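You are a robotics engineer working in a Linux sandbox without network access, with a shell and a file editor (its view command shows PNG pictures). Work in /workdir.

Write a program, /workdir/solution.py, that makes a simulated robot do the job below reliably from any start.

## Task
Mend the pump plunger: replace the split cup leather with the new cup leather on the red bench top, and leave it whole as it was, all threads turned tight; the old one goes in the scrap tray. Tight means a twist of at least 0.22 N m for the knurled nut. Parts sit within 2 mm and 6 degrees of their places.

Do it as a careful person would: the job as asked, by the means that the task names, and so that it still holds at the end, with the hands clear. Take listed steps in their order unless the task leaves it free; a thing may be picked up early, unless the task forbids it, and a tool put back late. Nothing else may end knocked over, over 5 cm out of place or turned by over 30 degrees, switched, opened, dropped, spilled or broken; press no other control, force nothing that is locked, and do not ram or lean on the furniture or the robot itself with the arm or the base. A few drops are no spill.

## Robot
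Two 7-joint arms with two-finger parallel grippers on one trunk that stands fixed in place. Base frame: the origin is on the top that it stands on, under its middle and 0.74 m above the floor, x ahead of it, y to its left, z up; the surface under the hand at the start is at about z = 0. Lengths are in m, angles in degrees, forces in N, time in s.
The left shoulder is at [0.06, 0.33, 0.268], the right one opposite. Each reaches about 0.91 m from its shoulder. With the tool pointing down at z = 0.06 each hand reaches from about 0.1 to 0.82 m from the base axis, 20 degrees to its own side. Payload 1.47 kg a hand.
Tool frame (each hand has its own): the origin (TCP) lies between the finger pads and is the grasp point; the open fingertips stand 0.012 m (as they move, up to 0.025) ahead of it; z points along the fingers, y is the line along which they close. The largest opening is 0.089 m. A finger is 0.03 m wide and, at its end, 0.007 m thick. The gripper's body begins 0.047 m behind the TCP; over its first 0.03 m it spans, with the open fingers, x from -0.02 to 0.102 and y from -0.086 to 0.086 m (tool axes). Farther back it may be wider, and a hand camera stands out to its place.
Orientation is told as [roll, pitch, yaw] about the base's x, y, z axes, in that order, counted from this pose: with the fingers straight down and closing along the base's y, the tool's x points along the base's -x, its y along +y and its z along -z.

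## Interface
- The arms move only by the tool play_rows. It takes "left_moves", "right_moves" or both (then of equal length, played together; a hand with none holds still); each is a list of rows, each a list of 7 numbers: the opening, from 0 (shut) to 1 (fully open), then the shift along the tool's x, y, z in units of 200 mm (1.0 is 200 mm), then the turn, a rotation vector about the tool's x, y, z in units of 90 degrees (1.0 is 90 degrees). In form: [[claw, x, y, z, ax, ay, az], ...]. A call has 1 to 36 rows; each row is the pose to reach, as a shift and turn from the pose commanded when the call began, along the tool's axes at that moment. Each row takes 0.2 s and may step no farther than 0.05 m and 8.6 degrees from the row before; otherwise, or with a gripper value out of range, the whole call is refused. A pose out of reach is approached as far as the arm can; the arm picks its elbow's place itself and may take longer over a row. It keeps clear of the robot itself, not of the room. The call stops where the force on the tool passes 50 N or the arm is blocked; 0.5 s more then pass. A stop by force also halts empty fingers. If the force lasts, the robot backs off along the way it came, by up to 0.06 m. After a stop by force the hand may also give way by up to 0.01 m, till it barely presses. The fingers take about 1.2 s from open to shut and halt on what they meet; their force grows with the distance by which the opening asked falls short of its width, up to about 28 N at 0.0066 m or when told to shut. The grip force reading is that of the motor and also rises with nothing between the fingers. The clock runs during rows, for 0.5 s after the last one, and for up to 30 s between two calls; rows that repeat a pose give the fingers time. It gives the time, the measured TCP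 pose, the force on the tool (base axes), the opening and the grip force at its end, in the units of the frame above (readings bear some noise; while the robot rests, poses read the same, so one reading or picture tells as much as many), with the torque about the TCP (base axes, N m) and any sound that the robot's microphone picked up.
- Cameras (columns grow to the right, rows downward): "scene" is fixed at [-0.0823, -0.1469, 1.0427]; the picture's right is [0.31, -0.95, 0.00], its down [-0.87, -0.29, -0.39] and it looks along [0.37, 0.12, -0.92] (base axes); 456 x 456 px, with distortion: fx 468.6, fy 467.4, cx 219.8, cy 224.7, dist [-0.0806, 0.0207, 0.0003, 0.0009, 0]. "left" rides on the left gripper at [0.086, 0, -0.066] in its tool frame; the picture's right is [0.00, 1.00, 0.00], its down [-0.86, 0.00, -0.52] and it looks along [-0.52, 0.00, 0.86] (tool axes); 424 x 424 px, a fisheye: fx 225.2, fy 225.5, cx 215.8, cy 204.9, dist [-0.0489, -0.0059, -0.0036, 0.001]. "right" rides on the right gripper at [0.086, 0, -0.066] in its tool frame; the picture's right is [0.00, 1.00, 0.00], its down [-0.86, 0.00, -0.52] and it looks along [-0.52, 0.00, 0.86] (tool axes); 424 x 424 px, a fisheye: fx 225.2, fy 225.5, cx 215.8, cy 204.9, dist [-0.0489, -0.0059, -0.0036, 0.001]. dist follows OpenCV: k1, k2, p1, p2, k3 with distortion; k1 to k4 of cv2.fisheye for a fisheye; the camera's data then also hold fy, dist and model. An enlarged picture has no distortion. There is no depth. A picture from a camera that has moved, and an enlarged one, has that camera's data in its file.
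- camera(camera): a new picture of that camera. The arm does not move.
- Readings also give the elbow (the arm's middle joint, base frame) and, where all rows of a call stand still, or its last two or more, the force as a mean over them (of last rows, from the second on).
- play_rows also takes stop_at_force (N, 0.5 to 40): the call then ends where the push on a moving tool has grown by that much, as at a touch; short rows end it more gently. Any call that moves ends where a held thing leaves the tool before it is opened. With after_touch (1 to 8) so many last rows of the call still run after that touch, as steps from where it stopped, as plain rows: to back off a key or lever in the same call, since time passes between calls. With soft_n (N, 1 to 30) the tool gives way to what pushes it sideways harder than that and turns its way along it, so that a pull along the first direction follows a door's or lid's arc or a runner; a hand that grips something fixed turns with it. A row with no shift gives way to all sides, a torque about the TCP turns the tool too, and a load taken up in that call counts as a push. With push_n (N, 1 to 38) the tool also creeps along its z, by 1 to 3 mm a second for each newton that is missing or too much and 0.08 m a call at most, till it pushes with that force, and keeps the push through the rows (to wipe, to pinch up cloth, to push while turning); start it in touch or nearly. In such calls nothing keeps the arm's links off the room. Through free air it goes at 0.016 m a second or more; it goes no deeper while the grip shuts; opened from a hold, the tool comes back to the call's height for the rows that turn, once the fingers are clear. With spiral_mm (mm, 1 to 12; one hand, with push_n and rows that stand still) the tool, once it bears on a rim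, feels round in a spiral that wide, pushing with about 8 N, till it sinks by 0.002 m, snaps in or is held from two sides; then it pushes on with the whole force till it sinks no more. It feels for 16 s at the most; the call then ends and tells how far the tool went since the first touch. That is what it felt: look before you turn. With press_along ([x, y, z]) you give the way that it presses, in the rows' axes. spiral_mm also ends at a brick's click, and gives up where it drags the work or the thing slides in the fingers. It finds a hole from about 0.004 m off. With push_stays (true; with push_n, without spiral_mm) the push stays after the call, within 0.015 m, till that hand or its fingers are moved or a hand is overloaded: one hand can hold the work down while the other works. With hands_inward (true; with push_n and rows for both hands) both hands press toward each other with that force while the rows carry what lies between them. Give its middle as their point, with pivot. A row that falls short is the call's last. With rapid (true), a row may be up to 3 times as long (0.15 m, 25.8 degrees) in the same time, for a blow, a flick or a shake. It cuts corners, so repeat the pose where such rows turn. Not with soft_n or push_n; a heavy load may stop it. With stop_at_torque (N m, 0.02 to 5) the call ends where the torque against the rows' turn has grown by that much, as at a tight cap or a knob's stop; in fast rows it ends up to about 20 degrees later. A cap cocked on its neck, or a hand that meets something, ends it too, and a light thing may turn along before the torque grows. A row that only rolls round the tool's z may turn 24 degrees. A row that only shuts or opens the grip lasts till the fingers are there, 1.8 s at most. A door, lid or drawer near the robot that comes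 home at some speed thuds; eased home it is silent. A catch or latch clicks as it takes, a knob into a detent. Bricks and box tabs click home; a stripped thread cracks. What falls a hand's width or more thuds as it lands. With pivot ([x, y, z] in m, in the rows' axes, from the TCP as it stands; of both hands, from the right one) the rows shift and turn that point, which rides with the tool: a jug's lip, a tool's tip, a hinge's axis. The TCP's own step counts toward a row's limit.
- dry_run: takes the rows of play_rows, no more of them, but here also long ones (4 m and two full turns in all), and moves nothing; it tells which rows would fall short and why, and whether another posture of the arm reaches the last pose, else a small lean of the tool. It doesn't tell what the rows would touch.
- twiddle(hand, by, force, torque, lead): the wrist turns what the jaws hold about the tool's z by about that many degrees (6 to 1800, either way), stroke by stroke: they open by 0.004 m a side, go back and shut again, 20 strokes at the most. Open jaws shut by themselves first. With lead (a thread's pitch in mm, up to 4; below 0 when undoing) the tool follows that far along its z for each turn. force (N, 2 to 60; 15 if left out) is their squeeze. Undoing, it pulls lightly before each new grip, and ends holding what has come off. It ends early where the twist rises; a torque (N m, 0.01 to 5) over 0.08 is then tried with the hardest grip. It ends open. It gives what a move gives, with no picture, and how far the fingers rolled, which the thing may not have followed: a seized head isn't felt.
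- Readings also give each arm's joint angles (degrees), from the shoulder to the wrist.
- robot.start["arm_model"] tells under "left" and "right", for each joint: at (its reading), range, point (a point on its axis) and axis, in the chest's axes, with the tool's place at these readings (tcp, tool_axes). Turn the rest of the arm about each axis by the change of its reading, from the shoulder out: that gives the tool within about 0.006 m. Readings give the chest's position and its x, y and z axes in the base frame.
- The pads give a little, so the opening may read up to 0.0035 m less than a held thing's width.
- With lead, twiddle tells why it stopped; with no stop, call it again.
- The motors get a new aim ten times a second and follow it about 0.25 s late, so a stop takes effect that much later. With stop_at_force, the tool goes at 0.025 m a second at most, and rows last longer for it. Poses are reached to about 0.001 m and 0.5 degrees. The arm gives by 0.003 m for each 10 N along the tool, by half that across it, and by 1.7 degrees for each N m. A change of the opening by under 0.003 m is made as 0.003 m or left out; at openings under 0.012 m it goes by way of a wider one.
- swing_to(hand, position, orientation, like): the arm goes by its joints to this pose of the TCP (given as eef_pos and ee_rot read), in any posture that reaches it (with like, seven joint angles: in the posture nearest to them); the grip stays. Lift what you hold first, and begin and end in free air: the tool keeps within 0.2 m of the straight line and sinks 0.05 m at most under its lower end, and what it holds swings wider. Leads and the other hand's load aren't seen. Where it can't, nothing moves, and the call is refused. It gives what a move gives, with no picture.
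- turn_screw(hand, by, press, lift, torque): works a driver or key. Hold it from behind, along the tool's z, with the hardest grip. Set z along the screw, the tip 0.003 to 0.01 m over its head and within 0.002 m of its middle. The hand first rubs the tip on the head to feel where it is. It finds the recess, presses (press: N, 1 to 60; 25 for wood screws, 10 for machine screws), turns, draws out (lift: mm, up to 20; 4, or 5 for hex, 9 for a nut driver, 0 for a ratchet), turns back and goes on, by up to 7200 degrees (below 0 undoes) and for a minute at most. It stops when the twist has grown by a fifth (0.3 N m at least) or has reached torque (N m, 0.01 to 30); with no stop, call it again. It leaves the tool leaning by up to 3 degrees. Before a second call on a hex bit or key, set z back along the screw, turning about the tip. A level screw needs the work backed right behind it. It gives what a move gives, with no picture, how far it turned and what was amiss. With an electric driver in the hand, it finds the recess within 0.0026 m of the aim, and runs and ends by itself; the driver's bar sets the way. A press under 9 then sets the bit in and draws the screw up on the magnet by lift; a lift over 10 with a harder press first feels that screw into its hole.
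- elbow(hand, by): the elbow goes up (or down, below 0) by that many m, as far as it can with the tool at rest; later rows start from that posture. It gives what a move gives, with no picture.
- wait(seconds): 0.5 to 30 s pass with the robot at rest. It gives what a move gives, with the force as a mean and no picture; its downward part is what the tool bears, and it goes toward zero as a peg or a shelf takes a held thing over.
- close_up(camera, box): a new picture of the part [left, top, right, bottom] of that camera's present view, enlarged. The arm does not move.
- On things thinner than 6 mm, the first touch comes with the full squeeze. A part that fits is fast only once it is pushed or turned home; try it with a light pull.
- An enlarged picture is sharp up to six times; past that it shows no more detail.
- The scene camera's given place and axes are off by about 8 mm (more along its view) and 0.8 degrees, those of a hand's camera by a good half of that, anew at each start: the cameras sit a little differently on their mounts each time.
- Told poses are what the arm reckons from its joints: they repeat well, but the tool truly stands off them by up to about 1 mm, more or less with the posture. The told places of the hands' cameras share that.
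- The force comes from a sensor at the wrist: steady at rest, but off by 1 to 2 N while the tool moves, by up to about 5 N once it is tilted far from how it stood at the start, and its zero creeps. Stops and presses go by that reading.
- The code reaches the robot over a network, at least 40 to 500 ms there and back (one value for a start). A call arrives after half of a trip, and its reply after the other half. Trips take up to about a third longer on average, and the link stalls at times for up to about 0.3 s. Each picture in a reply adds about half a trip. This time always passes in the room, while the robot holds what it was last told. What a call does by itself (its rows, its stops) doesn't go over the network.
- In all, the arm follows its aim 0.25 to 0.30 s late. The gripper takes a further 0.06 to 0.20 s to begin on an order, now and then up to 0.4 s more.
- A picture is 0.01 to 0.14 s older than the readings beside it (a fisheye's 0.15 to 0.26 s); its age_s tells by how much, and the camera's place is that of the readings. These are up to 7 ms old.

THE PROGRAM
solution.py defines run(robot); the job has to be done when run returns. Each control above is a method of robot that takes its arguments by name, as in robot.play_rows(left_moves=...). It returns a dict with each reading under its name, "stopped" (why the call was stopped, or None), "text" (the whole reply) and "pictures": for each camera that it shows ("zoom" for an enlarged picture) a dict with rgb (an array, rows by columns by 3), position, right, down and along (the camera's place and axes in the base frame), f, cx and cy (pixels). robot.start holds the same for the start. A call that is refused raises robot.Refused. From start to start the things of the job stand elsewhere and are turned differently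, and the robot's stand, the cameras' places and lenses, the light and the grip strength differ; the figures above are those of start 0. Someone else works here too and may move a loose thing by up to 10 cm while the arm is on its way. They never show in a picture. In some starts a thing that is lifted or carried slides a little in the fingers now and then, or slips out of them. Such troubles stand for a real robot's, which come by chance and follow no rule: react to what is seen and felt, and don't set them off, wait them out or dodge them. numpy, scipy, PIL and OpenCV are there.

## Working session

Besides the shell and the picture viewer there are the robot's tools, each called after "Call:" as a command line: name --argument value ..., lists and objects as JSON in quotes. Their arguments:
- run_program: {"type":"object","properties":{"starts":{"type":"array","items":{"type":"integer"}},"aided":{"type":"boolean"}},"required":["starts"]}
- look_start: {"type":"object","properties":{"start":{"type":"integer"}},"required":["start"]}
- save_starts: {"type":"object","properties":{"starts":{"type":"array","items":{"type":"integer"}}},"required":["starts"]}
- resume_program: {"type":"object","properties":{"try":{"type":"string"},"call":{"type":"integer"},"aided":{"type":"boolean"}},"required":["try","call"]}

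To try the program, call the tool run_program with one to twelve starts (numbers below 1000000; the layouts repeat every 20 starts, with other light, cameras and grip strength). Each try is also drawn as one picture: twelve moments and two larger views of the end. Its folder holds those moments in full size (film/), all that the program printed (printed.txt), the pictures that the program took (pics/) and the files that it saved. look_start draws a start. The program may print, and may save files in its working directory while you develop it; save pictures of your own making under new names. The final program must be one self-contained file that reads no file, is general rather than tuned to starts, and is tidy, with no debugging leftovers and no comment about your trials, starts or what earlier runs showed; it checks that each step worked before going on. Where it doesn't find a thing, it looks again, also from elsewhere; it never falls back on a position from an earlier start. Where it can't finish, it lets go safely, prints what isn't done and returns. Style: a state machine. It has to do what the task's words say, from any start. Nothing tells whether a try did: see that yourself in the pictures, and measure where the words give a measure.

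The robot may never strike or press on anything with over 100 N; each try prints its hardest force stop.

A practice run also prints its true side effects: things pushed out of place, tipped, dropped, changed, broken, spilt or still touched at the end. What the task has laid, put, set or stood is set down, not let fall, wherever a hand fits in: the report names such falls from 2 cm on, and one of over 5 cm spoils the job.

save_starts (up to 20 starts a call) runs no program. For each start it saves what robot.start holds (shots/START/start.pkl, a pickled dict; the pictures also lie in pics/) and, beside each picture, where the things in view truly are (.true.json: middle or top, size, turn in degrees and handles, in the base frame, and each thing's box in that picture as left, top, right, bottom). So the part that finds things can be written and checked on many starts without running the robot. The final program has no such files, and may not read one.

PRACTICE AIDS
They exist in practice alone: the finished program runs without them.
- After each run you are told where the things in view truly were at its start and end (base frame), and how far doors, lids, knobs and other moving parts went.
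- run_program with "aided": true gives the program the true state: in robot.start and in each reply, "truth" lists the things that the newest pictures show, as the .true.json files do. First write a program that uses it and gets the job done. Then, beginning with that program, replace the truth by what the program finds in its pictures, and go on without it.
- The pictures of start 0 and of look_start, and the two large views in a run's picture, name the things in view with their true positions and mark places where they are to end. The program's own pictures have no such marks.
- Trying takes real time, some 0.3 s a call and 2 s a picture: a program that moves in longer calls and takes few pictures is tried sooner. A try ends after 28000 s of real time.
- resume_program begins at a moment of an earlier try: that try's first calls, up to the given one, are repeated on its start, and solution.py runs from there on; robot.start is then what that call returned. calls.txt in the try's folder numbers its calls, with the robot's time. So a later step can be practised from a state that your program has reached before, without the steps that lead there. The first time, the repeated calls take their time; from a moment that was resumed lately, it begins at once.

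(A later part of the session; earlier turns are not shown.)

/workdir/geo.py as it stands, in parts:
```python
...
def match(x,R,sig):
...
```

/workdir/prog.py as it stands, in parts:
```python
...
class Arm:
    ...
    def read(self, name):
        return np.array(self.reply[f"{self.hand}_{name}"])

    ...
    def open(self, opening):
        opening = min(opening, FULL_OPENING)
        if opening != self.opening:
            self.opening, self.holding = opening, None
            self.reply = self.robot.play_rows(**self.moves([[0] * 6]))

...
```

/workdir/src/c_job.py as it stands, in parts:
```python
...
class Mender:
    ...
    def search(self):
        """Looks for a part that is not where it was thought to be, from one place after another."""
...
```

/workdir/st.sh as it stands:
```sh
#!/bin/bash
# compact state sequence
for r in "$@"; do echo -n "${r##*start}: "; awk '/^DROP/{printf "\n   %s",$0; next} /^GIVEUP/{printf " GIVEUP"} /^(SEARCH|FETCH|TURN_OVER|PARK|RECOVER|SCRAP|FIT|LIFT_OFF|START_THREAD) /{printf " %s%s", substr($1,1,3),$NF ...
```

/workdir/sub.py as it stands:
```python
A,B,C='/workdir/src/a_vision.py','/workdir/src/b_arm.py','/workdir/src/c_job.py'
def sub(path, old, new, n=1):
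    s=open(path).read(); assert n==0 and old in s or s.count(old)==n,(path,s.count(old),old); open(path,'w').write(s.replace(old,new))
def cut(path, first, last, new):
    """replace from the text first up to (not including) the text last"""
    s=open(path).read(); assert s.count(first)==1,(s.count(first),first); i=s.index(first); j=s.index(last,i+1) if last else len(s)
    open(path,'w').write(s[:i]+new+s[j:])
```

Call:
run_program --starts '[1080,1081,1082,1085,1087,1089,1090,1072,1093,1094,1097,1098]' --aided true

```text
start 1080: the program ran to its end; ended at 384 s after 217 calls; force stops 0; side effects: none; picture: runs/028_start1080/film.png
truly, at the start (base frame, m): cup leather middle [0.078, 0.111, 0.008], turned 87.0 degrees; brass spacer middle [0.22, -0.05, 0.085], turned -90.0 degrees; cup leather middle [0.22, -0.05, 0.094], turned -90.0 degrees; iron follower middle [0.22, -0.05, 0.109], turned -90.0 degrees; fibre washer middle [0.22, -0.05, 0.119], turned -90.0 degrees; knurled nut middle [0.22, -0.05, 0.129], turned -90.0 degrees; split cup leather middle [0.22, -0.05, 0.064], turned -90.0 degrees; plunger scrap top [0.23, -0.25, 0.004], turned -90.0 degrees; plunger leaflet middle [0.501, 0.054, 0.133], turned -97.0 degrees; scrap tray middle [0.23, -0.25, 0.014], turned -90.0 degrees
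truly, at the end (base frame, m): cup leather middle [0.22, -0.05, 0.064], turned 100.0 degrees; cup leather middle [0.321, 0.09, 0.008], turned -92.0 degrees; iron follower middle [0.321, -0.11, 0.008], turned -150.0 degrees; fibre washer middle [0.22, 0.07, 0.002], turned -62.0 degrees; knurled nut middle [0.32, -0.01, 0.008], turned -30.0 degrees; split cup leather middle [0.232, -0.258, 0.012], turned -147.0 degrees; plunger scrap top [0.23, -0.25, 0.004], turned -90.0 degrees; plunger leaflet middle [0.501, 0.054, 0.133], turned -97.0 degrees
DROP brass spacer [-219, -32, 13] 0
The brass spacer left the fingers.
Stopped: no hand can get at the brass spacer. Not done: the plunger is not put together with the new leather, the nut is not known to be tight.

start 1081: the program ran to its end; ended at 700 s after 416 calls; force stops 0; side effects: none; picture: runs/028_start1081/film.png
truly, at the start (base frame, m): cup leather middle [0.357, 0.334, 0.008], turned -137.0 degrees; brass spacer middle [0.332, 0.163, 0.085], turned -135.0 degrees; cup leather middle [0.332, 0.163, 0.094], turned -135.0 degrees; iron follower middle [0.332, 0.163, 0.109], turned -135.0 degrees; fibre washer middle [0.332, 0.163, 0.119], turned -135.0 degrees; knurled nut middle [0.332, 0.163, 0.129], turned -135.0 degrees; split cup leather middle [0.332, 0.163, 0.064], turned -135.0 degrees; plunger scrap top [0.198, 0.014, 0.004], turned -135.0 degrees; plunger leaflet middle [0.57, 0.079, 0.133], turned -120.0 degrees; scrap tray middle [0.198, 0.014, 0.014], turned -135.0 degrees
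truly, at the end (base frame, m): cup leather middle [0.333, 0.162, 0.064], turned -168.0 degrees; brass spacer middle [0.333, 0.163, 0.085], turned 168.0 degrees; cup leather middle [0.333, 0.162, 0.094], turned -136.0 degrees; iron follower middle [0.333, 0.162, 0.109], turned -140.0 degrees; fibre washer middle [0.333, 0.162, 0.119], turned 157.0 degrees; knurled nut middle [0.332, 0.163, 0.129], turned 30.0 degrees; split cup leather middle [0.198, 0.012, 0.012], turned -172.0 degrees; plunger scrap top [0.198, 0.014, 0.004], turned -135.0 degrees; plunger leaflet middle [0.57, 0.079, 0.133], turned -120.0 degrees; scrap tray middle [0.198, 0.014, 0.014], turned -135.0 degrees
DROP fibre washer [-81, -22, 12] 30
The fibre washer left the fingers.
DROP brass spacer [54, 44, 27] 0
The brass spacer left the fingers.
The plunger is mended.

start 1082: the program ran to its end; ended at 895 s after 412 calls; force stops 0; side effects: none; picture: runs/028_start1082/film.png
truly, at the start (base frame, m): cup leather middle [0.271, 0.262, 0.008], turned -90.0 degrees; brass spacer middle [0.403, 0.233, 0.085], turned -135.0 degrees; cup leather middle [0.403, 0.233, 0.094], turned -135.0 degrees; iron follower middle [0.403, 0.233, 0.109], turned -135.0 degrees; fibre washer middle [0.403, 0.233, 0.119], turned -135.0 degrees; knurled nut middle [0.403, 0.233, 0.129], turned -135.0 degrees; split cup leather middle [0.403, 0.233, 0.064], turned -135.0 degrees; plunger scrap top [0.269, 0.085, 0.004], turned -135.0 degrees; plunger leaflet middle [0.575, 0.071, 0.133], turned -133.0 degrees; scrap tray middle [0.269, 0.085, 0.014], turned -135.0 degrees
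truly, at the end (base frame, m): cup leather middle [0.403, 0.233, 0.064], turned -154.0 degrees; brass spacer middle [0.403, 0.233, 0.085], turned 153.0 degrees; cup leather middle [0.403, 0.233, 0.094], turned 3.0 degrees; iron follower middle [0.403, 0.233, 0.11], turned -135.0 degrees; fibre washer middle [0.469, 0.15, 0.002], turned 169.0 degrees; knurled nut middle [0.523, 0.293, 0.008], turned -31.0 degrees; split cup leather middle [0.268, 0.084, 0.012], turned -171.0 degrees; plunger scrap top [0.269, 0.085, 0.004], turned -135.0 degrees; plunger leaflet middle [0.575, 0.071, 0.133], turned -133.0 degrees; scrap tray middle [0.269, 0.085, 0.014], turned -135.0 degrees
DROP cup leather [-53, 58, 8] 180
The cup leather left the fingers.
DROP brass spacer [38, 45, 34] 22
The brass spacer left the fingers.
DROP cup leather [45, -112, 8] 0
The cup leather left the fingers.
DROP cup leather [120, 92, 18] 154
The cup leather left the fingers.
DROP fibre washer [66, -83, 2] 180
The fibre washer left the fingers.
Stopped: no hand can get at the fibre washer. Not done: the plunger is not put together with the new leather, the nut is not known to be tight.

start 1085: the program ran to its end; ended at 912 s after 502 calls; force stops 0; side effects: none; picture: runs/028_start1085/film.png
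truly, at the start (base frame, m): cup leather middle [0.377, 0.213, 0.008], turned -169.0 degrees; brass spacer middle [0.262, 0.092, 0.085], turned -135.0 degrees; cup leather middle [0.262, 0.092, 0.094], turned -135.0 degrees; iron follower middle [0.262, 0.092, 0.109], turned -135.0 degrees; fibre washer middle [0.262, 0.092, 0.119], turned -135.0 degrees; knurled nut middle [0.262, 0.092, 0.129], turned -135.0 degrees; split cup leather middle [0.262, 0.092, 0.064], turned -135.0 degrees; plunger scrap top [0.127, -0.057, 0.004], turned -135.0 degrees; plunger leaflet middle [0.566, -0.018, 0.133], turned -156.0 degrees
truly, at the end (base frame, m): cup leather middle [0.261, 0.092, 0.064], turned 158.0 degrees; brass spacer middle [0.262, 0.092, 0.085], turned -29.0 degrees; cup leather middle [0.262, 0.092, 0.094], turned -137.0 degrees; iron follower middle [0.262, 0.092, 0.109], turned -139.0 degrees; fibre washer middle [0.262, 0.092, 0.119], turned -140.0 degrees; knurled nut middle [0.262, 0.092, 0.129], turned -124.0 degrees; split cup leather middle [0.131, -0.052, 0.012], turned 133.0 degrees; plunger scrap top [0.127, -0.057, 0.004], turned -135.0 degrees; scrap tray middle [0.127, -0.057, 0.014], turned -135.0 degrees; plunger leaflet middle [0.566, -0.018, 0.133], turned -156.0 degrees
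DROP knurled nut [11, 63, 22] 180
The knurled nut left the fingers.
TURN_OVER was hindered: it found no way there; nothing moved
DROP split cup leather None None
The split cup leather left the fingers.
DROP brass spacer None None
The brass spacer left the fingers.
The plunger is mended.

start 1087: the program ran to its end; ended at 674 s after 375 calls; force stops 0; side effects: none; picture: runs/028_start1087/film.png
truly, at the start (base frame, m): cup leather middle [0.112, 0.073, 0.008], turned -53.0 degrees; brass spacer middle [0.22, 0.0, 0.085], turned -90.0 degrees; cup leather middle [0.22, 0.0, 0.094], turned -90.0 degrees; iron follower middle [0.22, 0.0, 0.109], turned -90.0 degrees; fibre washer middle [0.22, 0.0, 0.119], turned -90.0 degrees; knurled nut middle [0.22, 0.0, 0.129], turned -90.0 degrees; split cup leather middle [0.22, 0.0, 0.064], turned -90.0 degrees; plunger scrap top [0.23, -0.2, 0.004], turned -90.0 degrees; plunger leaflet middle [0.512, 0.159, 0.133], turned -90.0 degrees; scrap tray middle [0.23, -0.2, 0.014], turned -90.0 degrees
truly, at the end (base frame, m): cup leather middle [0.22, 0.0, 0.064], turned -142.0 degrees; brass spacer middle [0.007, -0.068, 0.013], turned 42.0 degrees; cup leather middle [0.147, -0.138, 0.008], turned 67.0 degrees; iron follower middle [0.241, 0.12, 0.008], turned -66.0 degrees; fibre washer middle [0.104, 0.127, 0.002], turned -84.0 degrees; knurled nut middle [0.32, 0.0, 0.008], turned -69.0 degrees; split cup leather middle [0.233, -0.201, 0.012], turned -147.0 degrees; plunger scrap top [0.23, -0.2, 0.004], turned -90.0 degrees; plunger leaflet middle [0.512, 0.159, 0.133], turned -90.0 degrees
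DROP knurled nut [-34, -58, 22] 180
The knurled nut left the fingers.
DROP fibre washer [-116, 127, 2] 0
The fibre washer left the fingers.
DROP cup leather [-73, -138, 8] 180
The cup leather left the fingers.
DROP brass spacer [-156, -34, 13] 0
The brass spacer left the fingers.
DROP cup leather [-229, 263, 8] 0
The cup leather left the fingers.
DROP brass spacer [-213, -68, 13] 0
The brass spacer left the fingers.
Stopped: no hand can get at the brass spacer. Not done: the plunger is not put together with the new leather, the nut is not known to be tight.

start 1089: the program ran to its end; ended at 773 s after 376 calls; force stops 0; side effects: none; picture: runs/028_start1089/film.png
truly, at the start (base frame, m): cup leather middle [0.149, 0.081, 0.008], turned -130.0 degrees; brass spacer middle [0.262, -0.092, 0.085], turned -45.0 degrees; cup leather middle [0.262, -0.092, 0.094], turned -45.0 degrees; iron follower middle [0.262, -0.092, 0.109], turned -45.0 degrees; fibre washer middle [0.262, -0.092, 0.119], turned -45.0 degrees; knurled nut middle [0.262, -0.092, 0.129], turned -45.0 degrees; split cup leather middle [0.262, -0.092, 0.064], turned -45.0 degrees; plunger scrap top [0.41, -0.226, 0.004], turned -45.0 degrees; plunger leaflet middle [0.462, 0.025, 0.133], turned -55.0 degrees; scrap tray middle [0.41, -0.226, 0.014], turned -45.0 degrees
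truly, at the end (base frame, m): cup leather middle [0.262, -0.092, 0.064], turned -141.0 degrees; brass spacer middle [0.262, -0.091, 0.085], turned -48.0 degrees; cup leather middle [0.262, -0.092, 0.094], turned -47.0 degrees; iron follower middle [0.262, -0.092, 0.109], turned 148.0 degrees; fibre washer middle [0.262, -0.092, 0.119], turned -52.0 degrees; knurled nut middle [0.262, -0.092, 0.129], turned 100.0 degrees; split cup leather middle [0.406, -0.225, 0.012], turned -58.0 degrees; plunger scrap top [0.41, -0.226, 0.004], turned -45.0 degrees; plunger leaflet middle [0.462, 0.025, 0.133], turned -55.0 degrees; scrap tray middle [0.41, -0.226, 0.014], turned -45.0 degrees
DROP iron follower [23, -115, 8] 180
The iron follower left the fingers.
The plunger is mended.

start 1090: the program ran to its end; ended at 909 s after 418 calls; force stops 0; side effects: none; picture: runs/028_start1090/film.png
truly, at the start (base frame, m): cup leather middle [0.215, 0.216, 0.008], turned -170.0 degrees; brass spacer middle [0.22, 0.05, 0.085], turned -90.0 degrees; cup leather middle [0.22, 0.05, 0.094], turned -90.0 degrees; iron follower middle [0.22, 0.05, 0.109], turned -90.0 degrees; fibre washer middle [0.22, 0.05, 0.119], turned -90.0 degrees; knurled nut middle [0.22, 0.05, 0.129], turned -90.0 degrees; split cup leather middle [0.22, 0.05, 0.064], turned -90.0 degrees; plunger scrap top [0.23, -0.15, 0.004], turned -90.0 degrees; plunger leaflet middle [0.5, 0.087, 0.133], turned -77.0 degrees; scrap tray middle [0.23, -0.15, 0.014], turned -90.0 degrees
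truly, at the end (base frame, m): cup leather middle [0.22, 0.05, 0.064], turned 164.0 degrees; brass spacer middle [0.22, 0.05, 0.085], turned -91.0 degrees; cup leather middle [0.221, 0.05, 0.094], turned -35.0 degrees; iron follower middle [0.221, 0.05, 0.11], turned 81.0 degrees; fibre washer middle [0.221, 0.05, 0.119], turned -169.0 degrees; knurled nut middle [-0.004, 0.077, 0.008], turned 67.0 degrees; split cup leather middle [0.231, -0.145, 0.012], turned -50.0 degrees; plunger scrap top [0.23, -0.15, 0.004], turned -90.0 degrees; scrap tray middle [0.23, -0.15, 0.014], turned -90.0 degrees; plunger leaflet middle [0.5, 0.087, 0.133], turned -77.0 degrees
DROP iron follower [-171, -103, 8] 0
The iron follower left the fingers.
DROP cup leather [-17, -69, 22] 0
The cup leather left the fingers.
FETCH was hindered: a pose is out of reach
DROP fibre washer None None
The fibre washer left the fingers.
DROP knurled nut [-224, 26, 8] 180
The knurled nut left the fingers.
Stopped: no hand can get at the knurled nut. Not done: the plunger is not put together with the new leather, the nut is not known to be tight.

start 1072: the program ran to its end; ended at 857 s after 494 calls; force stops 0; side effects: none; picture: runs/028_start1072/film.png
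truly, at the start (base frame, m): cup leather middle [0.24, -0.012, 0.008], turned -149.0 degrees; brass spacer middle [0.32, -0.15, 0.085], turned -90.0 degrees; cup leather middle [0.32, -0.15, 0.094], turned -90.0 degrees; iron follower middle [0.32, -0.15, 0.109], turned -90.0 degrees; fibre washer middle [0.32, -0.15, 0.119], turned -90.0 degrees; knurled nut middle [0.32, -0.15, 0.129], turned -90.0 degrees; split cup leather middle [0.32, -0.15, 0.064], turned -90.0 degrees; plunger scrap top [0.33, -0.35, 0.004], turned -90.0 degrees; scrap tray middle [0.33, -0.35, 0.014], turned -90.0 degrees
truly, at the end (base frame, m): cup leather middle [0.32, -0.15, 0.064], turned 32.0 degrees; brass spacer middle [0.32, -0.15, 0.085], turned 129.0 degrees; cup leather middle [0.32, -0.15, 0.094], turned -42.0 degrees; iron follower middle [0.32, -0.15, 0.109], turned -93.0 degrees; fibre washer middle [0.321, -0.15, 0.119], turned -180.0 degrees; knurled nut middle [0.32, -0.15, 0.129], turned 69.0 degrees; split cup leather middle [0.33, -0.352, 0.012], turned -130.0 degrees; plunger scrap top [0.328, -0.348, 0.004], turned -90.0 degrees; plunger leaflet middle [0.597, -0.185, 0.133], turned -73.0 degrees; scrap tray middle [0.328, -0.348, 0.014], turned -90.0 degrees
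DROP cup leather [-62, -172, 27] 90
The cup leather left the fingers.
DROP fibre washer [84, -73, 14] 34
The fibre washer left the fingers.
The plunger is mended.

start 1093: the program ran to its end; ended at 696 s after 390 calls; force stops 0; side effects: none; picture: runs/028_start1093/film.png
truly, at the start (base frame, m): cup leather middle [0.208, 0.207, 0.008], turned -94.0 degrees; brass spacer middle [0.22, 0.05, 0.085], turned -90.0 degrees; cup leather middle [0.22, 0.05, 0.094], turned -90.0 degrees; iron follower middle [0.22, 0.05, 0.109], turned -90.0 degrees; fibre washer middle [0.22, 0.05, 0.119], turned -90.0 degrees; knurled nut middle [0.22, 0.05, 0.129], turned -90.0 degrees; split cup leather middle [0.22, 0.05, 0.064], turned -90.0 degrees; plunger scrap top [0.23, -0.15, 0.004], turned -90.0 degrees; plunger leaflet middle [0.541, 0.226, 0.133], turned -80.0 degrees; scrap tray middle [0.23, -0.15, 0.014], turned -90.0 degrees
truly, at the end (base frame, m): cup leather middle [0.22, 0.05, 0.064], turned 85.0 degrees; brass spacer middle [0.22, 0.05, 0.085], turned -88.0 degrees; cup leather middle [0.22, 0.05, 0.094], turned -113.0 degrees; iron follower middle [0.22, 0.049, 0.11], turned -116.0 degrees; fibre washer middle [0.067, 0.183, 0.002], turned 136.0 degrees; knurled nut middle [0.32, 0.05, 0.008], turned 25.0 degrees; split cup leather middle [0.231, -0.153, 0.012], turned 125.0 degrees; plunger scrap top [0.23, -0.151, 0.004], turned -90.0 degrees; scrap tray middle [0.23, -0.151, 0.014], turned -90.0 degrees
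DROP fibre washer [-153, 133, 2] 180
The fibre washer left the fingers.
DROP cup leather [-17, -69, 22] 180
The cup leather left the fingers.
The brass spacer left the fingers.
DROP split cup leather [2, 133, 18] 23
The split cup leather left the fingers.
DROP cup leather [93, -197, 8] 180
The cup leather left the fingers.
Stopped: no hand can get at the fibre washer. Not done: the plunger is not put together with the new leather, the nut is not known to be tight.

start 1094: the program ran to its end; ended at 1394 s after 683 calls; force stops 0; side effects: none; picture: runs/028_start1094/film.png
truly, at the start (base frame, m): cup leather middle [0.252, 0.153, 0.008], turned 45.0 degrees; brass spacer middle [0.27, -0.1, 0.085], turned -90.0 degrees; cup leather middle [0.27, -0.1, 0.094], turned -90.0 degrees; iron follower middle [0.27, -0.1, 0.109], turned -90.0 degrees; fibre washer middle [0.27, -0.1, 0.119], turned -90.0 degrees; knurled nut middle [0.27, -0.1, 0.129], turned -90.0 degrees; split cup leather middle [0.27, -0.1, 0.064], turned -90.0 degrees; plunger scrap top [0.28, -0.3, 0.004], turned -90.0 degrees; scrap tray middle [0.28, -0.3, 0.014], turned -90.0 degrees; plunger leaflet middle [0.545, 0.023, 0.133], turned -73.0 degrees
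truly, at the end (base frame, m): cup leather middle [0.27, -0.1, 0.064], turned 24.0 degrees; brass spacer middle [0.27, -0.1, 0.085], turned -90.0 degrees; cup leather middle [0.27, -0.1, 0.094], turned -99.0 degrees; iron follower middle [0.27, -0.1, 0.11], turned -32.0 degrees; fibre washer middle [0.27, -0.1, 0.119], turned -42.0 degrees; knurled nut middle [0.112, -0.253, 0.008], turned -130.0 degrees; split cup leather middle [0.284, -0.3, 0.012], turned -140.0 degrees; plunger scrap top [0.28, -0.3, 0.004], turned -90.0 degrees; scrap tray middle [0.28, -0.3, 0.014], turned -90.0 degrees; plunger leaflet middle [0.545, 0.023, 0.133], turned -73.0 degrees
DROP iron follower [58, 4, 17] 24
The iron follower left the fingers.
DROP cup leather [-113, -2, 10] 5
The cup leather left the fingers.
DROP fibre washer [-232, -8, 2] 0
The fibre washer left the fingers.
DROP knurled nut [-157, -153, 8] 180
The knurled nut left the fingers.
GAVE UP on knurled nut ([0.113, -0.253, 0.008], 180)
Stopped: the step FETCH keeps failing. Not done: the plunger is not put together with the new leather, the nut is not known to be tight.

start 1097: the program ran to its end; ended at 1164 s after 586 calls; force stops 0; side effects: none; picture: runs/028_start1097/film.png
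truly, at the start (base frame, m): cup leather middle [0.312, -0.06, 0.008], turned -161.0 degrees; brass spacer middle [0.22, -0.05, 0.085], turned -90.0 degrees; cup leather middle [0.22, -0.05, 0.094], turned -90.0 degrees; iron follower middle [0.22, -0.05, 0.109], turned -90.0 degrees; fibre washer middle [0.22, -0.05, 0.119], turned -90.0 degrees; knurled nut middle [0.22, -0.05, 0.129], turned -90.0 degrees; split cup leather middle [0.22, -0.05, 0.064], turned -90.0 degrees; plunger scrap top [0.23, -0.25, 0.004], turned -90.0 degrees; plunger leaflet middle [0.516, 0.01, 0.133], turned -84.0 degrees; scrap tray middle [0.23, -0.25, 0.014], turned -90.0 degrees
truly, at the end (base frame, m): cup leather middle [0.208, -0.287, 0.021], turned 17.0 degrees; brass spacer middle [0.32, -0.15, 0.013], turned -145.0 degrees; cup leather middle [0.32, 0.03, 0.008], turned -95.0 degrees; iron follower middle [0.128, 0.135, 0.008], turned -55.0 degrees; fibre washer middle [0.228, 0.18, 0.002], turned -70.0 degrees; knurled nut middle [0.18, -0.186, 0.008], turned 10.0 degrees; split cup leather middle [0.218, -0.253, 0.012], turned -122.0 degrees; plunger scrap top [0.224, -0.272, 0.004], turned -80.0 degrees; scrap tray middle [0.224, -0.272, 0.014], turned -80.0 degrees
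DROP knurled nut [-40, -135, 8] 0
The knurled nut left the fingers.
DROP iron follower [-92, 186, 8] 180
The iron follower left the fingers.
DROP split cup leather [57, -23, 23] 2
The split cup leather left the fingers.
DROP cup leather [-7, -232, 21] 22
The cup leather left the fingers.
GAVE UP on cup leather ([0.213, -0.283, 0.021], 22)
Stopped: the step FETCH keeps failing. Not done: the plunger is not put together with the new leather, the nut is not known to be tight.

start 1098: the program ran to its end; ended at 724 s after 412 calls; force stops 0; side effects: none; picture: runs/028_start1098/film.png
truly, at the start (base frame, m): cup leather middle [0.225, 0.262, 0.008], turned 61.0 degrees; brass spacer middle [0.22, 0.1, 0.085], turned -90.0 degrees; cup leather middle [0.22, 0.1, 0.094], turned -90.0 degrees; iron follower middle [0.22, 0.1, 0.109], turned -90.0 degrees; fibre washer middle [0.22, 0.1, 0.119], turned -90.0 degrees; knurled nut middle [0.22, 0.1, 0.129], turned -90.0 degrees; split cup leather middle [0.22, 0.1, 0.064], turned -90.0 degrees; plunger scrap top [0.23, -0.1, 0.004], turned -90.0 degrees; plunger leaflet middle [0.528, 0.278, 0.133], turned -101.0 degrees; scrap tray middle [0.23, -0.1, 0.014], turned -90.0 degrees
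truly, at the end (base frame, m): cup leather middle [0.22, 0.1, 0.064], turned 0.0 degrees; brass spacer middle [0.22, 0.1, 0.085], turned -91.0 degrees; cup leather middle [0.22, 0.1, 0.094], turned -163.0 degrees; iron follower middle [0.22, 0.1, 0.109], turned -44.0 degrees; fibre washer middle [0.22, 0.099, 0.119], turned -96.0 degrees; knurled nut middle [0.22, 0.1, 0.129], turned 66.0 degrees; split cup leather middle [0.232, -0.096, 0.012], turned 127.0 degrees; plunger scrap top [0.23, -0.1, 0.004], turned -90.0 degrees; scrap tray middle [0.23, -0.1, 0.014], turned -90.0 degrees; plunger leaflet middle [0.528, 0.278, 0.133], turned -101.0 degrees
DROP cup leather [-130, -13, 8] 180
The cup leather left the fingers.
DROP split cup leather [-73, 15, 8] 0
The split cup leather left the fingers.
The plunger is mended.
```

```bash
cd /workdir; cat > natslips.py <<'E'
import glob,pickle,re,numpy as np,sys
n=0;runs=0
for r in sorted(glob.glob('runs/0*')):
    try: L=open(r+'/log.txt').read().split('\n')
    except Exception: continue
    if not any(l.startswith('PARK') for l in L): continue
    runs+=1
    rod=None;st=''
    for i,l in enumerate(L):
        m=re.search(r'CAL \[.*?\] \[ *([-\d.]+) +([-\d.]+) *\]',l)
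        if m: rod=np.array([float(m[1]),float(m[2])])
        if re.match('[A-Z_]+ ',l) and not l.startswith('DROP'): st=l.split('@')[0]
        if 'left the tool' in l and rod is not None:
            p=np.array(eval(re.search(r' p(\[.*?\])',l)[1]))*1e3
            T=[re.search(r'T(\[.*?\]) y\S+ t(\d+)',x) for x in L[i:i+6]]; T=[t for t in T if t]
            t=T[min(3,len(T)-1)] if T else None
            print(r[5:],st,'hand d',round(np.hypot(*(p[:2]-rod))),'z',round(p[2]),'-> moved',t and round(np.hypot(*(np.array(eval(t[1]))[:2]*1e3-p[:2]))),'z',t and eval(t[1])[2],'t',t and t[2]); n+=1
print(n,'slips in',runs,'runs')
E
python natslips.py
```

```text
025_start1040 FIT brass spacer  hand d 90 z 172 -> moved 18 z 0.013 t 0
025_start1046 FETCH iron follower  hand d 198 z 45 -> moved 1 z 0.008 t 0
025_start1046 FIT iron follower  hand d 198 z 158 -> moved 2 z 0.008 t 0
025_start1052 FIT cup leather  hand d 159 z 134 -> moved 8 z 0.008 t 0
026_start1066 PARK knurled nut  hand d 0 z 183 -> moved 1 z 0.137 t 0
026_start1066 PARK fibre washer  hand d 54 z 147 -> moved 71 z 0.002 t 180
028_start1093 PARK brass spacer  hand d 142 z 119 -> moved 8 z 0.013 t 0
7 slips in 50 runs
```

```bash
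cd /workdir; grep -l "left the" runs/0*/printed.txt | wc -l; grep -h -m1 -E "held thing|left the" runs/02[01]*/log.txt | head -3 | cut -c1-330; for r in runs/01[0-9]_* runs/02[01]_*; do [ -f $r/log.txt ] && grep -q ^PARK $r/log.txt && echo -n "$(grep -c 'left the' $r/printed.txt) "; done; echo; sed -i "s/if 'left the tool' in l and rod is not None:/if ('left the tool' in l or 'held thing' in l) and rod is not None:/; s/m=re.search(r'CAL \\\\\[.\*?\\\\\] /m=re.search(r'CAL \\\\[.*?\\\\] /" natslips.py; grep -h CAL runs/021_*/log.txt | head -3
```

```text
34
  204 [345.0]  l p[0.5115, 0.3059, 0.2147] r[0.1, -0.1, -143.0] F[0.1, 0.0, -0.5] Mz0.01 g0.0264 j[4, -2, -1, 122, 0, 60, 40] T[0.514, 0.304, 0.013] y-58 t0  stopped in row 6 (left hand): the held thing left the tool; the commanded pose is now the measured one ['heard: thud']
  95 [162.2]  r p[0.1607, -0.0122, 0.164] r[0.4, 0.3, -138.0] F[0.4, 0.3, 0.2] Mz0.0 g0.0032 j[50, -24, 23, 150, 11, 53, 22] T[0.154, -0.028, 0.008] y26 t0  stopped in row 13 (right hand): the held thing left the tool; the commanded pose is now the measured one ['heard: thud']
  78 [140.7]  l p[0.5234, 0.2939, 0.0455] r[0.1, 0.0, -154.1] F[-0.1, -0.2, -0.2] Mz-0.01 g0.0233 j[-8, 17, 12, 130, -6, 34, 35] T[0.524, 0.293, 0.008] y-34 t0 [6] stopped in row 2 (left hand): the held thing left the tool; the commanded pose is now the measured one 
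0 2 0 2 0 1 1 0 0 0 0 2 1 0 0 0 
CALIBRATE  @ 9
    CAL [-0.2   0.27  4.54  0.29  0.16  0.1 ] [219.88 -49.62 121.     0.     0.  ] 0.29
CALIBRATE  @ 9
```

```bash
cd /workdir; python - <<'E'
from sub import *
sub('natslips.py',r"""([-\d.]+) +([-\d.]+) *\]',l)""",r"""([-\d.]+) +([-\d.]+)',l)""")
E
python natslips.py
```

```text
020_start1021 FIT brass spacer  hand d 229 z 215 -> moved 3 z 0.013 t 0
020_start1021 FIT fibre washer  hand d 1 z 167 -> moved 6 z 0.127 t 37
020_start1029 PARK knurled nut  hand d 129 z 164 -> moved 17 z 0.008 t 0
020_start1029 FETCH knurled nut  hand d 125 z 56 -> moved 4 z 0.008 t 0
021_start1022 PARK knurled nut  hand d 135 z 46 -> moved 1 z 0.008 t 0
021_start1032 FIT brass spacer  hand d 46 z 163 -> moved 78 z 0.013 t 0
021_start1034 FIT brass spacer  hand d 140 z 164 -> moved 76 z 0.013 t 180
025_start1040 FIT brass spacer  hand d 90 z 172 -> moved 18 z 0.013 t 0
025_start1046 FETCH iron follower  hand d 198 z 45 -> moved 1 z 0.008 t 0
025_start1046 FIT iron follower  hand d 198 z 158 -> moved 2 z 0.008 t 0
025_start1052 FIT cup leather  hand d 159 z 134 -> moved 8 z 0.008 t 0
026_start1066 PARK knurled nut  hand d 0 z 183 -> moved 1 z 0.137 t 0
026_start1066 PARK fibre washer  hand d 54 z 147 -> moved 71 z 0.002 t 180
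028_start1093 PARK brass spacer  hand d 142 z 119 -> moved 8 z 0.013 t 0
14 slips in 50 runs
```

```bash
cd /workdir; ./st.sh runs/028_start10{85,90,72,94,97,82} | sed -E 's/ (LIF|PAR|FET|FIT)[0-9]+ (PAR|FIT|SCR)[0-9]+/ ./g' | cut -c1-250; grep -B6 -A3 REFUSED runs/028_start1085/log.txt | cut -c1-200; grep -B5 -A2 "out of reach, approached as far as the arm can: row [0-9]* (" runs/028_start1090/log.txt | cut -c1-330
```

```text
1085:  PAR113
   DROP nut d 30 [11,63,22] T[0.273,0.155,0.022],180) @ 122 SEA122 FET137 TUR144 REC148 PAR148 . . . . .
   DROP split leather d 57 None T None @ 207 SEA207 . . .
   DROP spacer d 48 None T None @ 263 SEA263 FET278 FET282 SEA285 . . FET332 . . . . FET398 TUR406 PAR415 . STA434
1090:  PAR113 . .
   DROP follower d 23 [-171,-103,8] T[0.049,-0.052,0.008],0) @ 141 SEA141 . . . . . .
   DROP leather d 10 [-17,-69,22] T[0.203,-0.018,0.022],0) @ 231 SEA231 . . . FET297 REC298 SEA298 . .
   DROP washer d 9 None T None @ 336 SEA336 . . .
   DROP nut d 40 [-224,26,8] T[-0.004,0.077,0.008],180) @ 398 SEA398 FET412
1072:  PAR107 . . . . . FET169 .
   DROP leather d 3 [-62,-172,27] T[0.257,-0.322,0.027],90) @ 187 SEA187 FET206 SEA211 . . FET254 . . . . .
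   DROP washer d 39 [84,-73,14] T[0.403,-0.223,0.014],34) @ 347 SEA347 FET363 SEA372 . . . STA436
1094:  PAR109 . .
   DROP follower d 56 [58,4,17] T[0.328,-0.096,0.017],24) @ 139 SEA139 . . . . . . .
   DROP leather d 70 [-113,-2,10] T[0.157,-0.102,0.01],5) @ 248 SEA248 . PAR261 . . .
   DROP washer d 40 [-232,-8,2] T[0.038,-0.108,0.002],0) @ 312 SEA312 . .
   DROP nut d 61 [-157,-153,8] T[0.113,-0.253,0.008],180) @ 351 SEA351 FET381 SEA385 FET409 SEA413 FET426 FET431 SEA434 FET483 SEA487 FET511 SEA515 FET528 SEA532 FET550 FET554 SEA559 FET604 SEA608 GIVEUP FET610 SEA614 FET683
1097:  PAR113
   DROP nut d 56 [-40,-135,8] T[0.18,-0.186,0.008],0) @ 121 SEA121 . .
   DROP follower d 27 [-92,186,8] T[0.128,0.135,0.008],180) @ 149 SEA149 . . .
   DROP split leather d 67 [57,-23,23] T[0.277,-0.074,0.023],2) @ 187 SEA187 FET202 SEA208 FET227 SEA233 FET256 SEA260 . FET303 .
   DROP leather d 34 [-7,-232,21] T[0.213,-0.283,0.021],22) @ 324 SEA324 FET340 SEA345 FET363 SEA370 FET395 SEA400 FET418 SEA424 FET443 SEA448 FET466 SEA471 FET489 SEA495 FET515 SEA521 FET539 SEA546 FET565 SEA571 GIVEUP FET586
1082:  PAR94 . . .
   DROP leather d 19 [-53,58,8] T[0.35,0.291,0.008],180) @ 133 SEA133 .
   DROP spacer d 49 [38,45,34] T[0.441,0.278,0.034],22) @ 151 SEA151 . . .
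   DROP leather d 47 [45,-112,8] T[0.448,0.121,0.008],0) @ 209 SEA209 . . . FET261 TUR269 PAR279 .
   DROP leather d 42 [120,92,18] T[0.523,0.325,0.018],154) @ 303 SEA303 . FET335 TUR342 PAR351 . . .
   DROP washer d 32 [66,-83,2] T[0.469,0.15,0.002],180) @ 407 SEA407 FET412
    FIT loose knurled nut [273.1, 154.3, 21.4] t 180 az -131 exp [272.5, 154.7, 21.3] m 0.73 c 1.0
  142 [210.6]  l p[0.2759, 0.1642, 0.0407] r[-0.1, -15.0, -109.4] F[0.1, 0.2, -0.8] Mz0.0 g0.0507 j[30, -14, 3, 169, 37, 26, 70] T[0.273, 0.155, 0.022] y-38 t180 [6]   E r-0.6 t-0.2 z-0.0
  143 [212.1]  l p[0.2763, 0.164, 0.0409] r[0.0, -14.9, -109.4] F[-0.2, -0.2, 0.1] Mz0.01 g0.0364 j[30, -14, 3, 169, 37, 26, 70] T[0.273, 0.154, 0.022] y-42 t180   
  144 [215.1]  l p[0.2814, 0.1772, 0.0935] r[0.0, -14.9, -109.4] F[0.1, 0.0, -1.4] Mz-0.01 g0.0364 j[23, -28, 4, 168, 26, 41, 77] T[0.278, 0.168, 0.075] y-42 t180 [15]   E r0.3 t-0.1 z-0.4
TURN_OVER knurled nut @ 144
  145 [220.6]  l p[0.2496, 0.1395, 0.2994] r[0.3, -0.1, 135.3] F[0.1, 0.0, -1.1] Mz0.0 g0.0364 j[51, -42, -4, 140, -3, 82, 4] T[0.246, 0.143, 0.279] y-157 t165    E r0.1 t-0.6 z-0.6
146 swing_to REFUSED it found no way there; nothing moved
  147 [222.2]  r p[0.2595, -0.3303, 0.4398] r[-0.1, 0.0, 60.0] F[0.1, -0.1, -0.3] Mz0.0 g0.056 j[-3, -47, 1, 119, 1, 108, 118] T[0.246, 0.143, 0.279] y-157 t165   
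  148 [223.4] swing l p[0.2503, 0.1402, 0.3002] r[0.1, 0.3, 134.9] F[-0.3, -0.1, -1.2] Mz0.0 g0.0364 j[30, -43, 10, 141, 7, 82, -8] T[0.247, 0.143, 0.279] y-157 t165   
RECOVER knurled nut @ 148
  295 [654.0]  r p[0.3005, 0.1717, 0.0279] r[0.1, -14.9, -75.9] F[0.1, 0.7, 0.2] Mz-0.02 g0.0497 j[64, 40, 4, 93, -13, 60, -28] T[0.3, 0.172, 0.008] y69 t0 [4] STOP 21   E r0.8 t-0.0 z0.0
  296 [655.7]  r p[0.3005, 0.1706, 0.0283] r[0.1, -14.9, -75.9] F[-0.1, 0.4, 0.1] Mz-0.01 g0.066 j[64, 40, 4, 93, -13, 60, -28] T[0.3, 0.172, 0.008] y69 t0   
  297 [657.1]  r p[0.296, 0.184, 0.0809] r[0.1, -14.9, -75.8] F[-0.1, 0.4, -0.2] Mz0.0 g0.066 j[65, 37, 5, 88, -13, 68, -29] T[0.3, 0.172, 0.008] y69 t0    E r-1.0 t0.2 z-0.4
DECIDE iron follower @ 297
FETCH iron follower @ 297
  298 [660.4]  r p[0.2971, 0.1839, 0.3706] r[0.2, -14.8, -75.9] F[0.2, -0.1, 0.1] Mz-0.01 g0.066 j[68, 44, 6, 28, -14, 120, -37] T[0.3, 0.172, 0.008] y69 t0   ['right hand out of reach, approached as far as the arm can: row 10 (row 10: the arm is stretched; short by 0.01']
RECOVER iron follower @ 298
SEARCH iron follower @ 298
```

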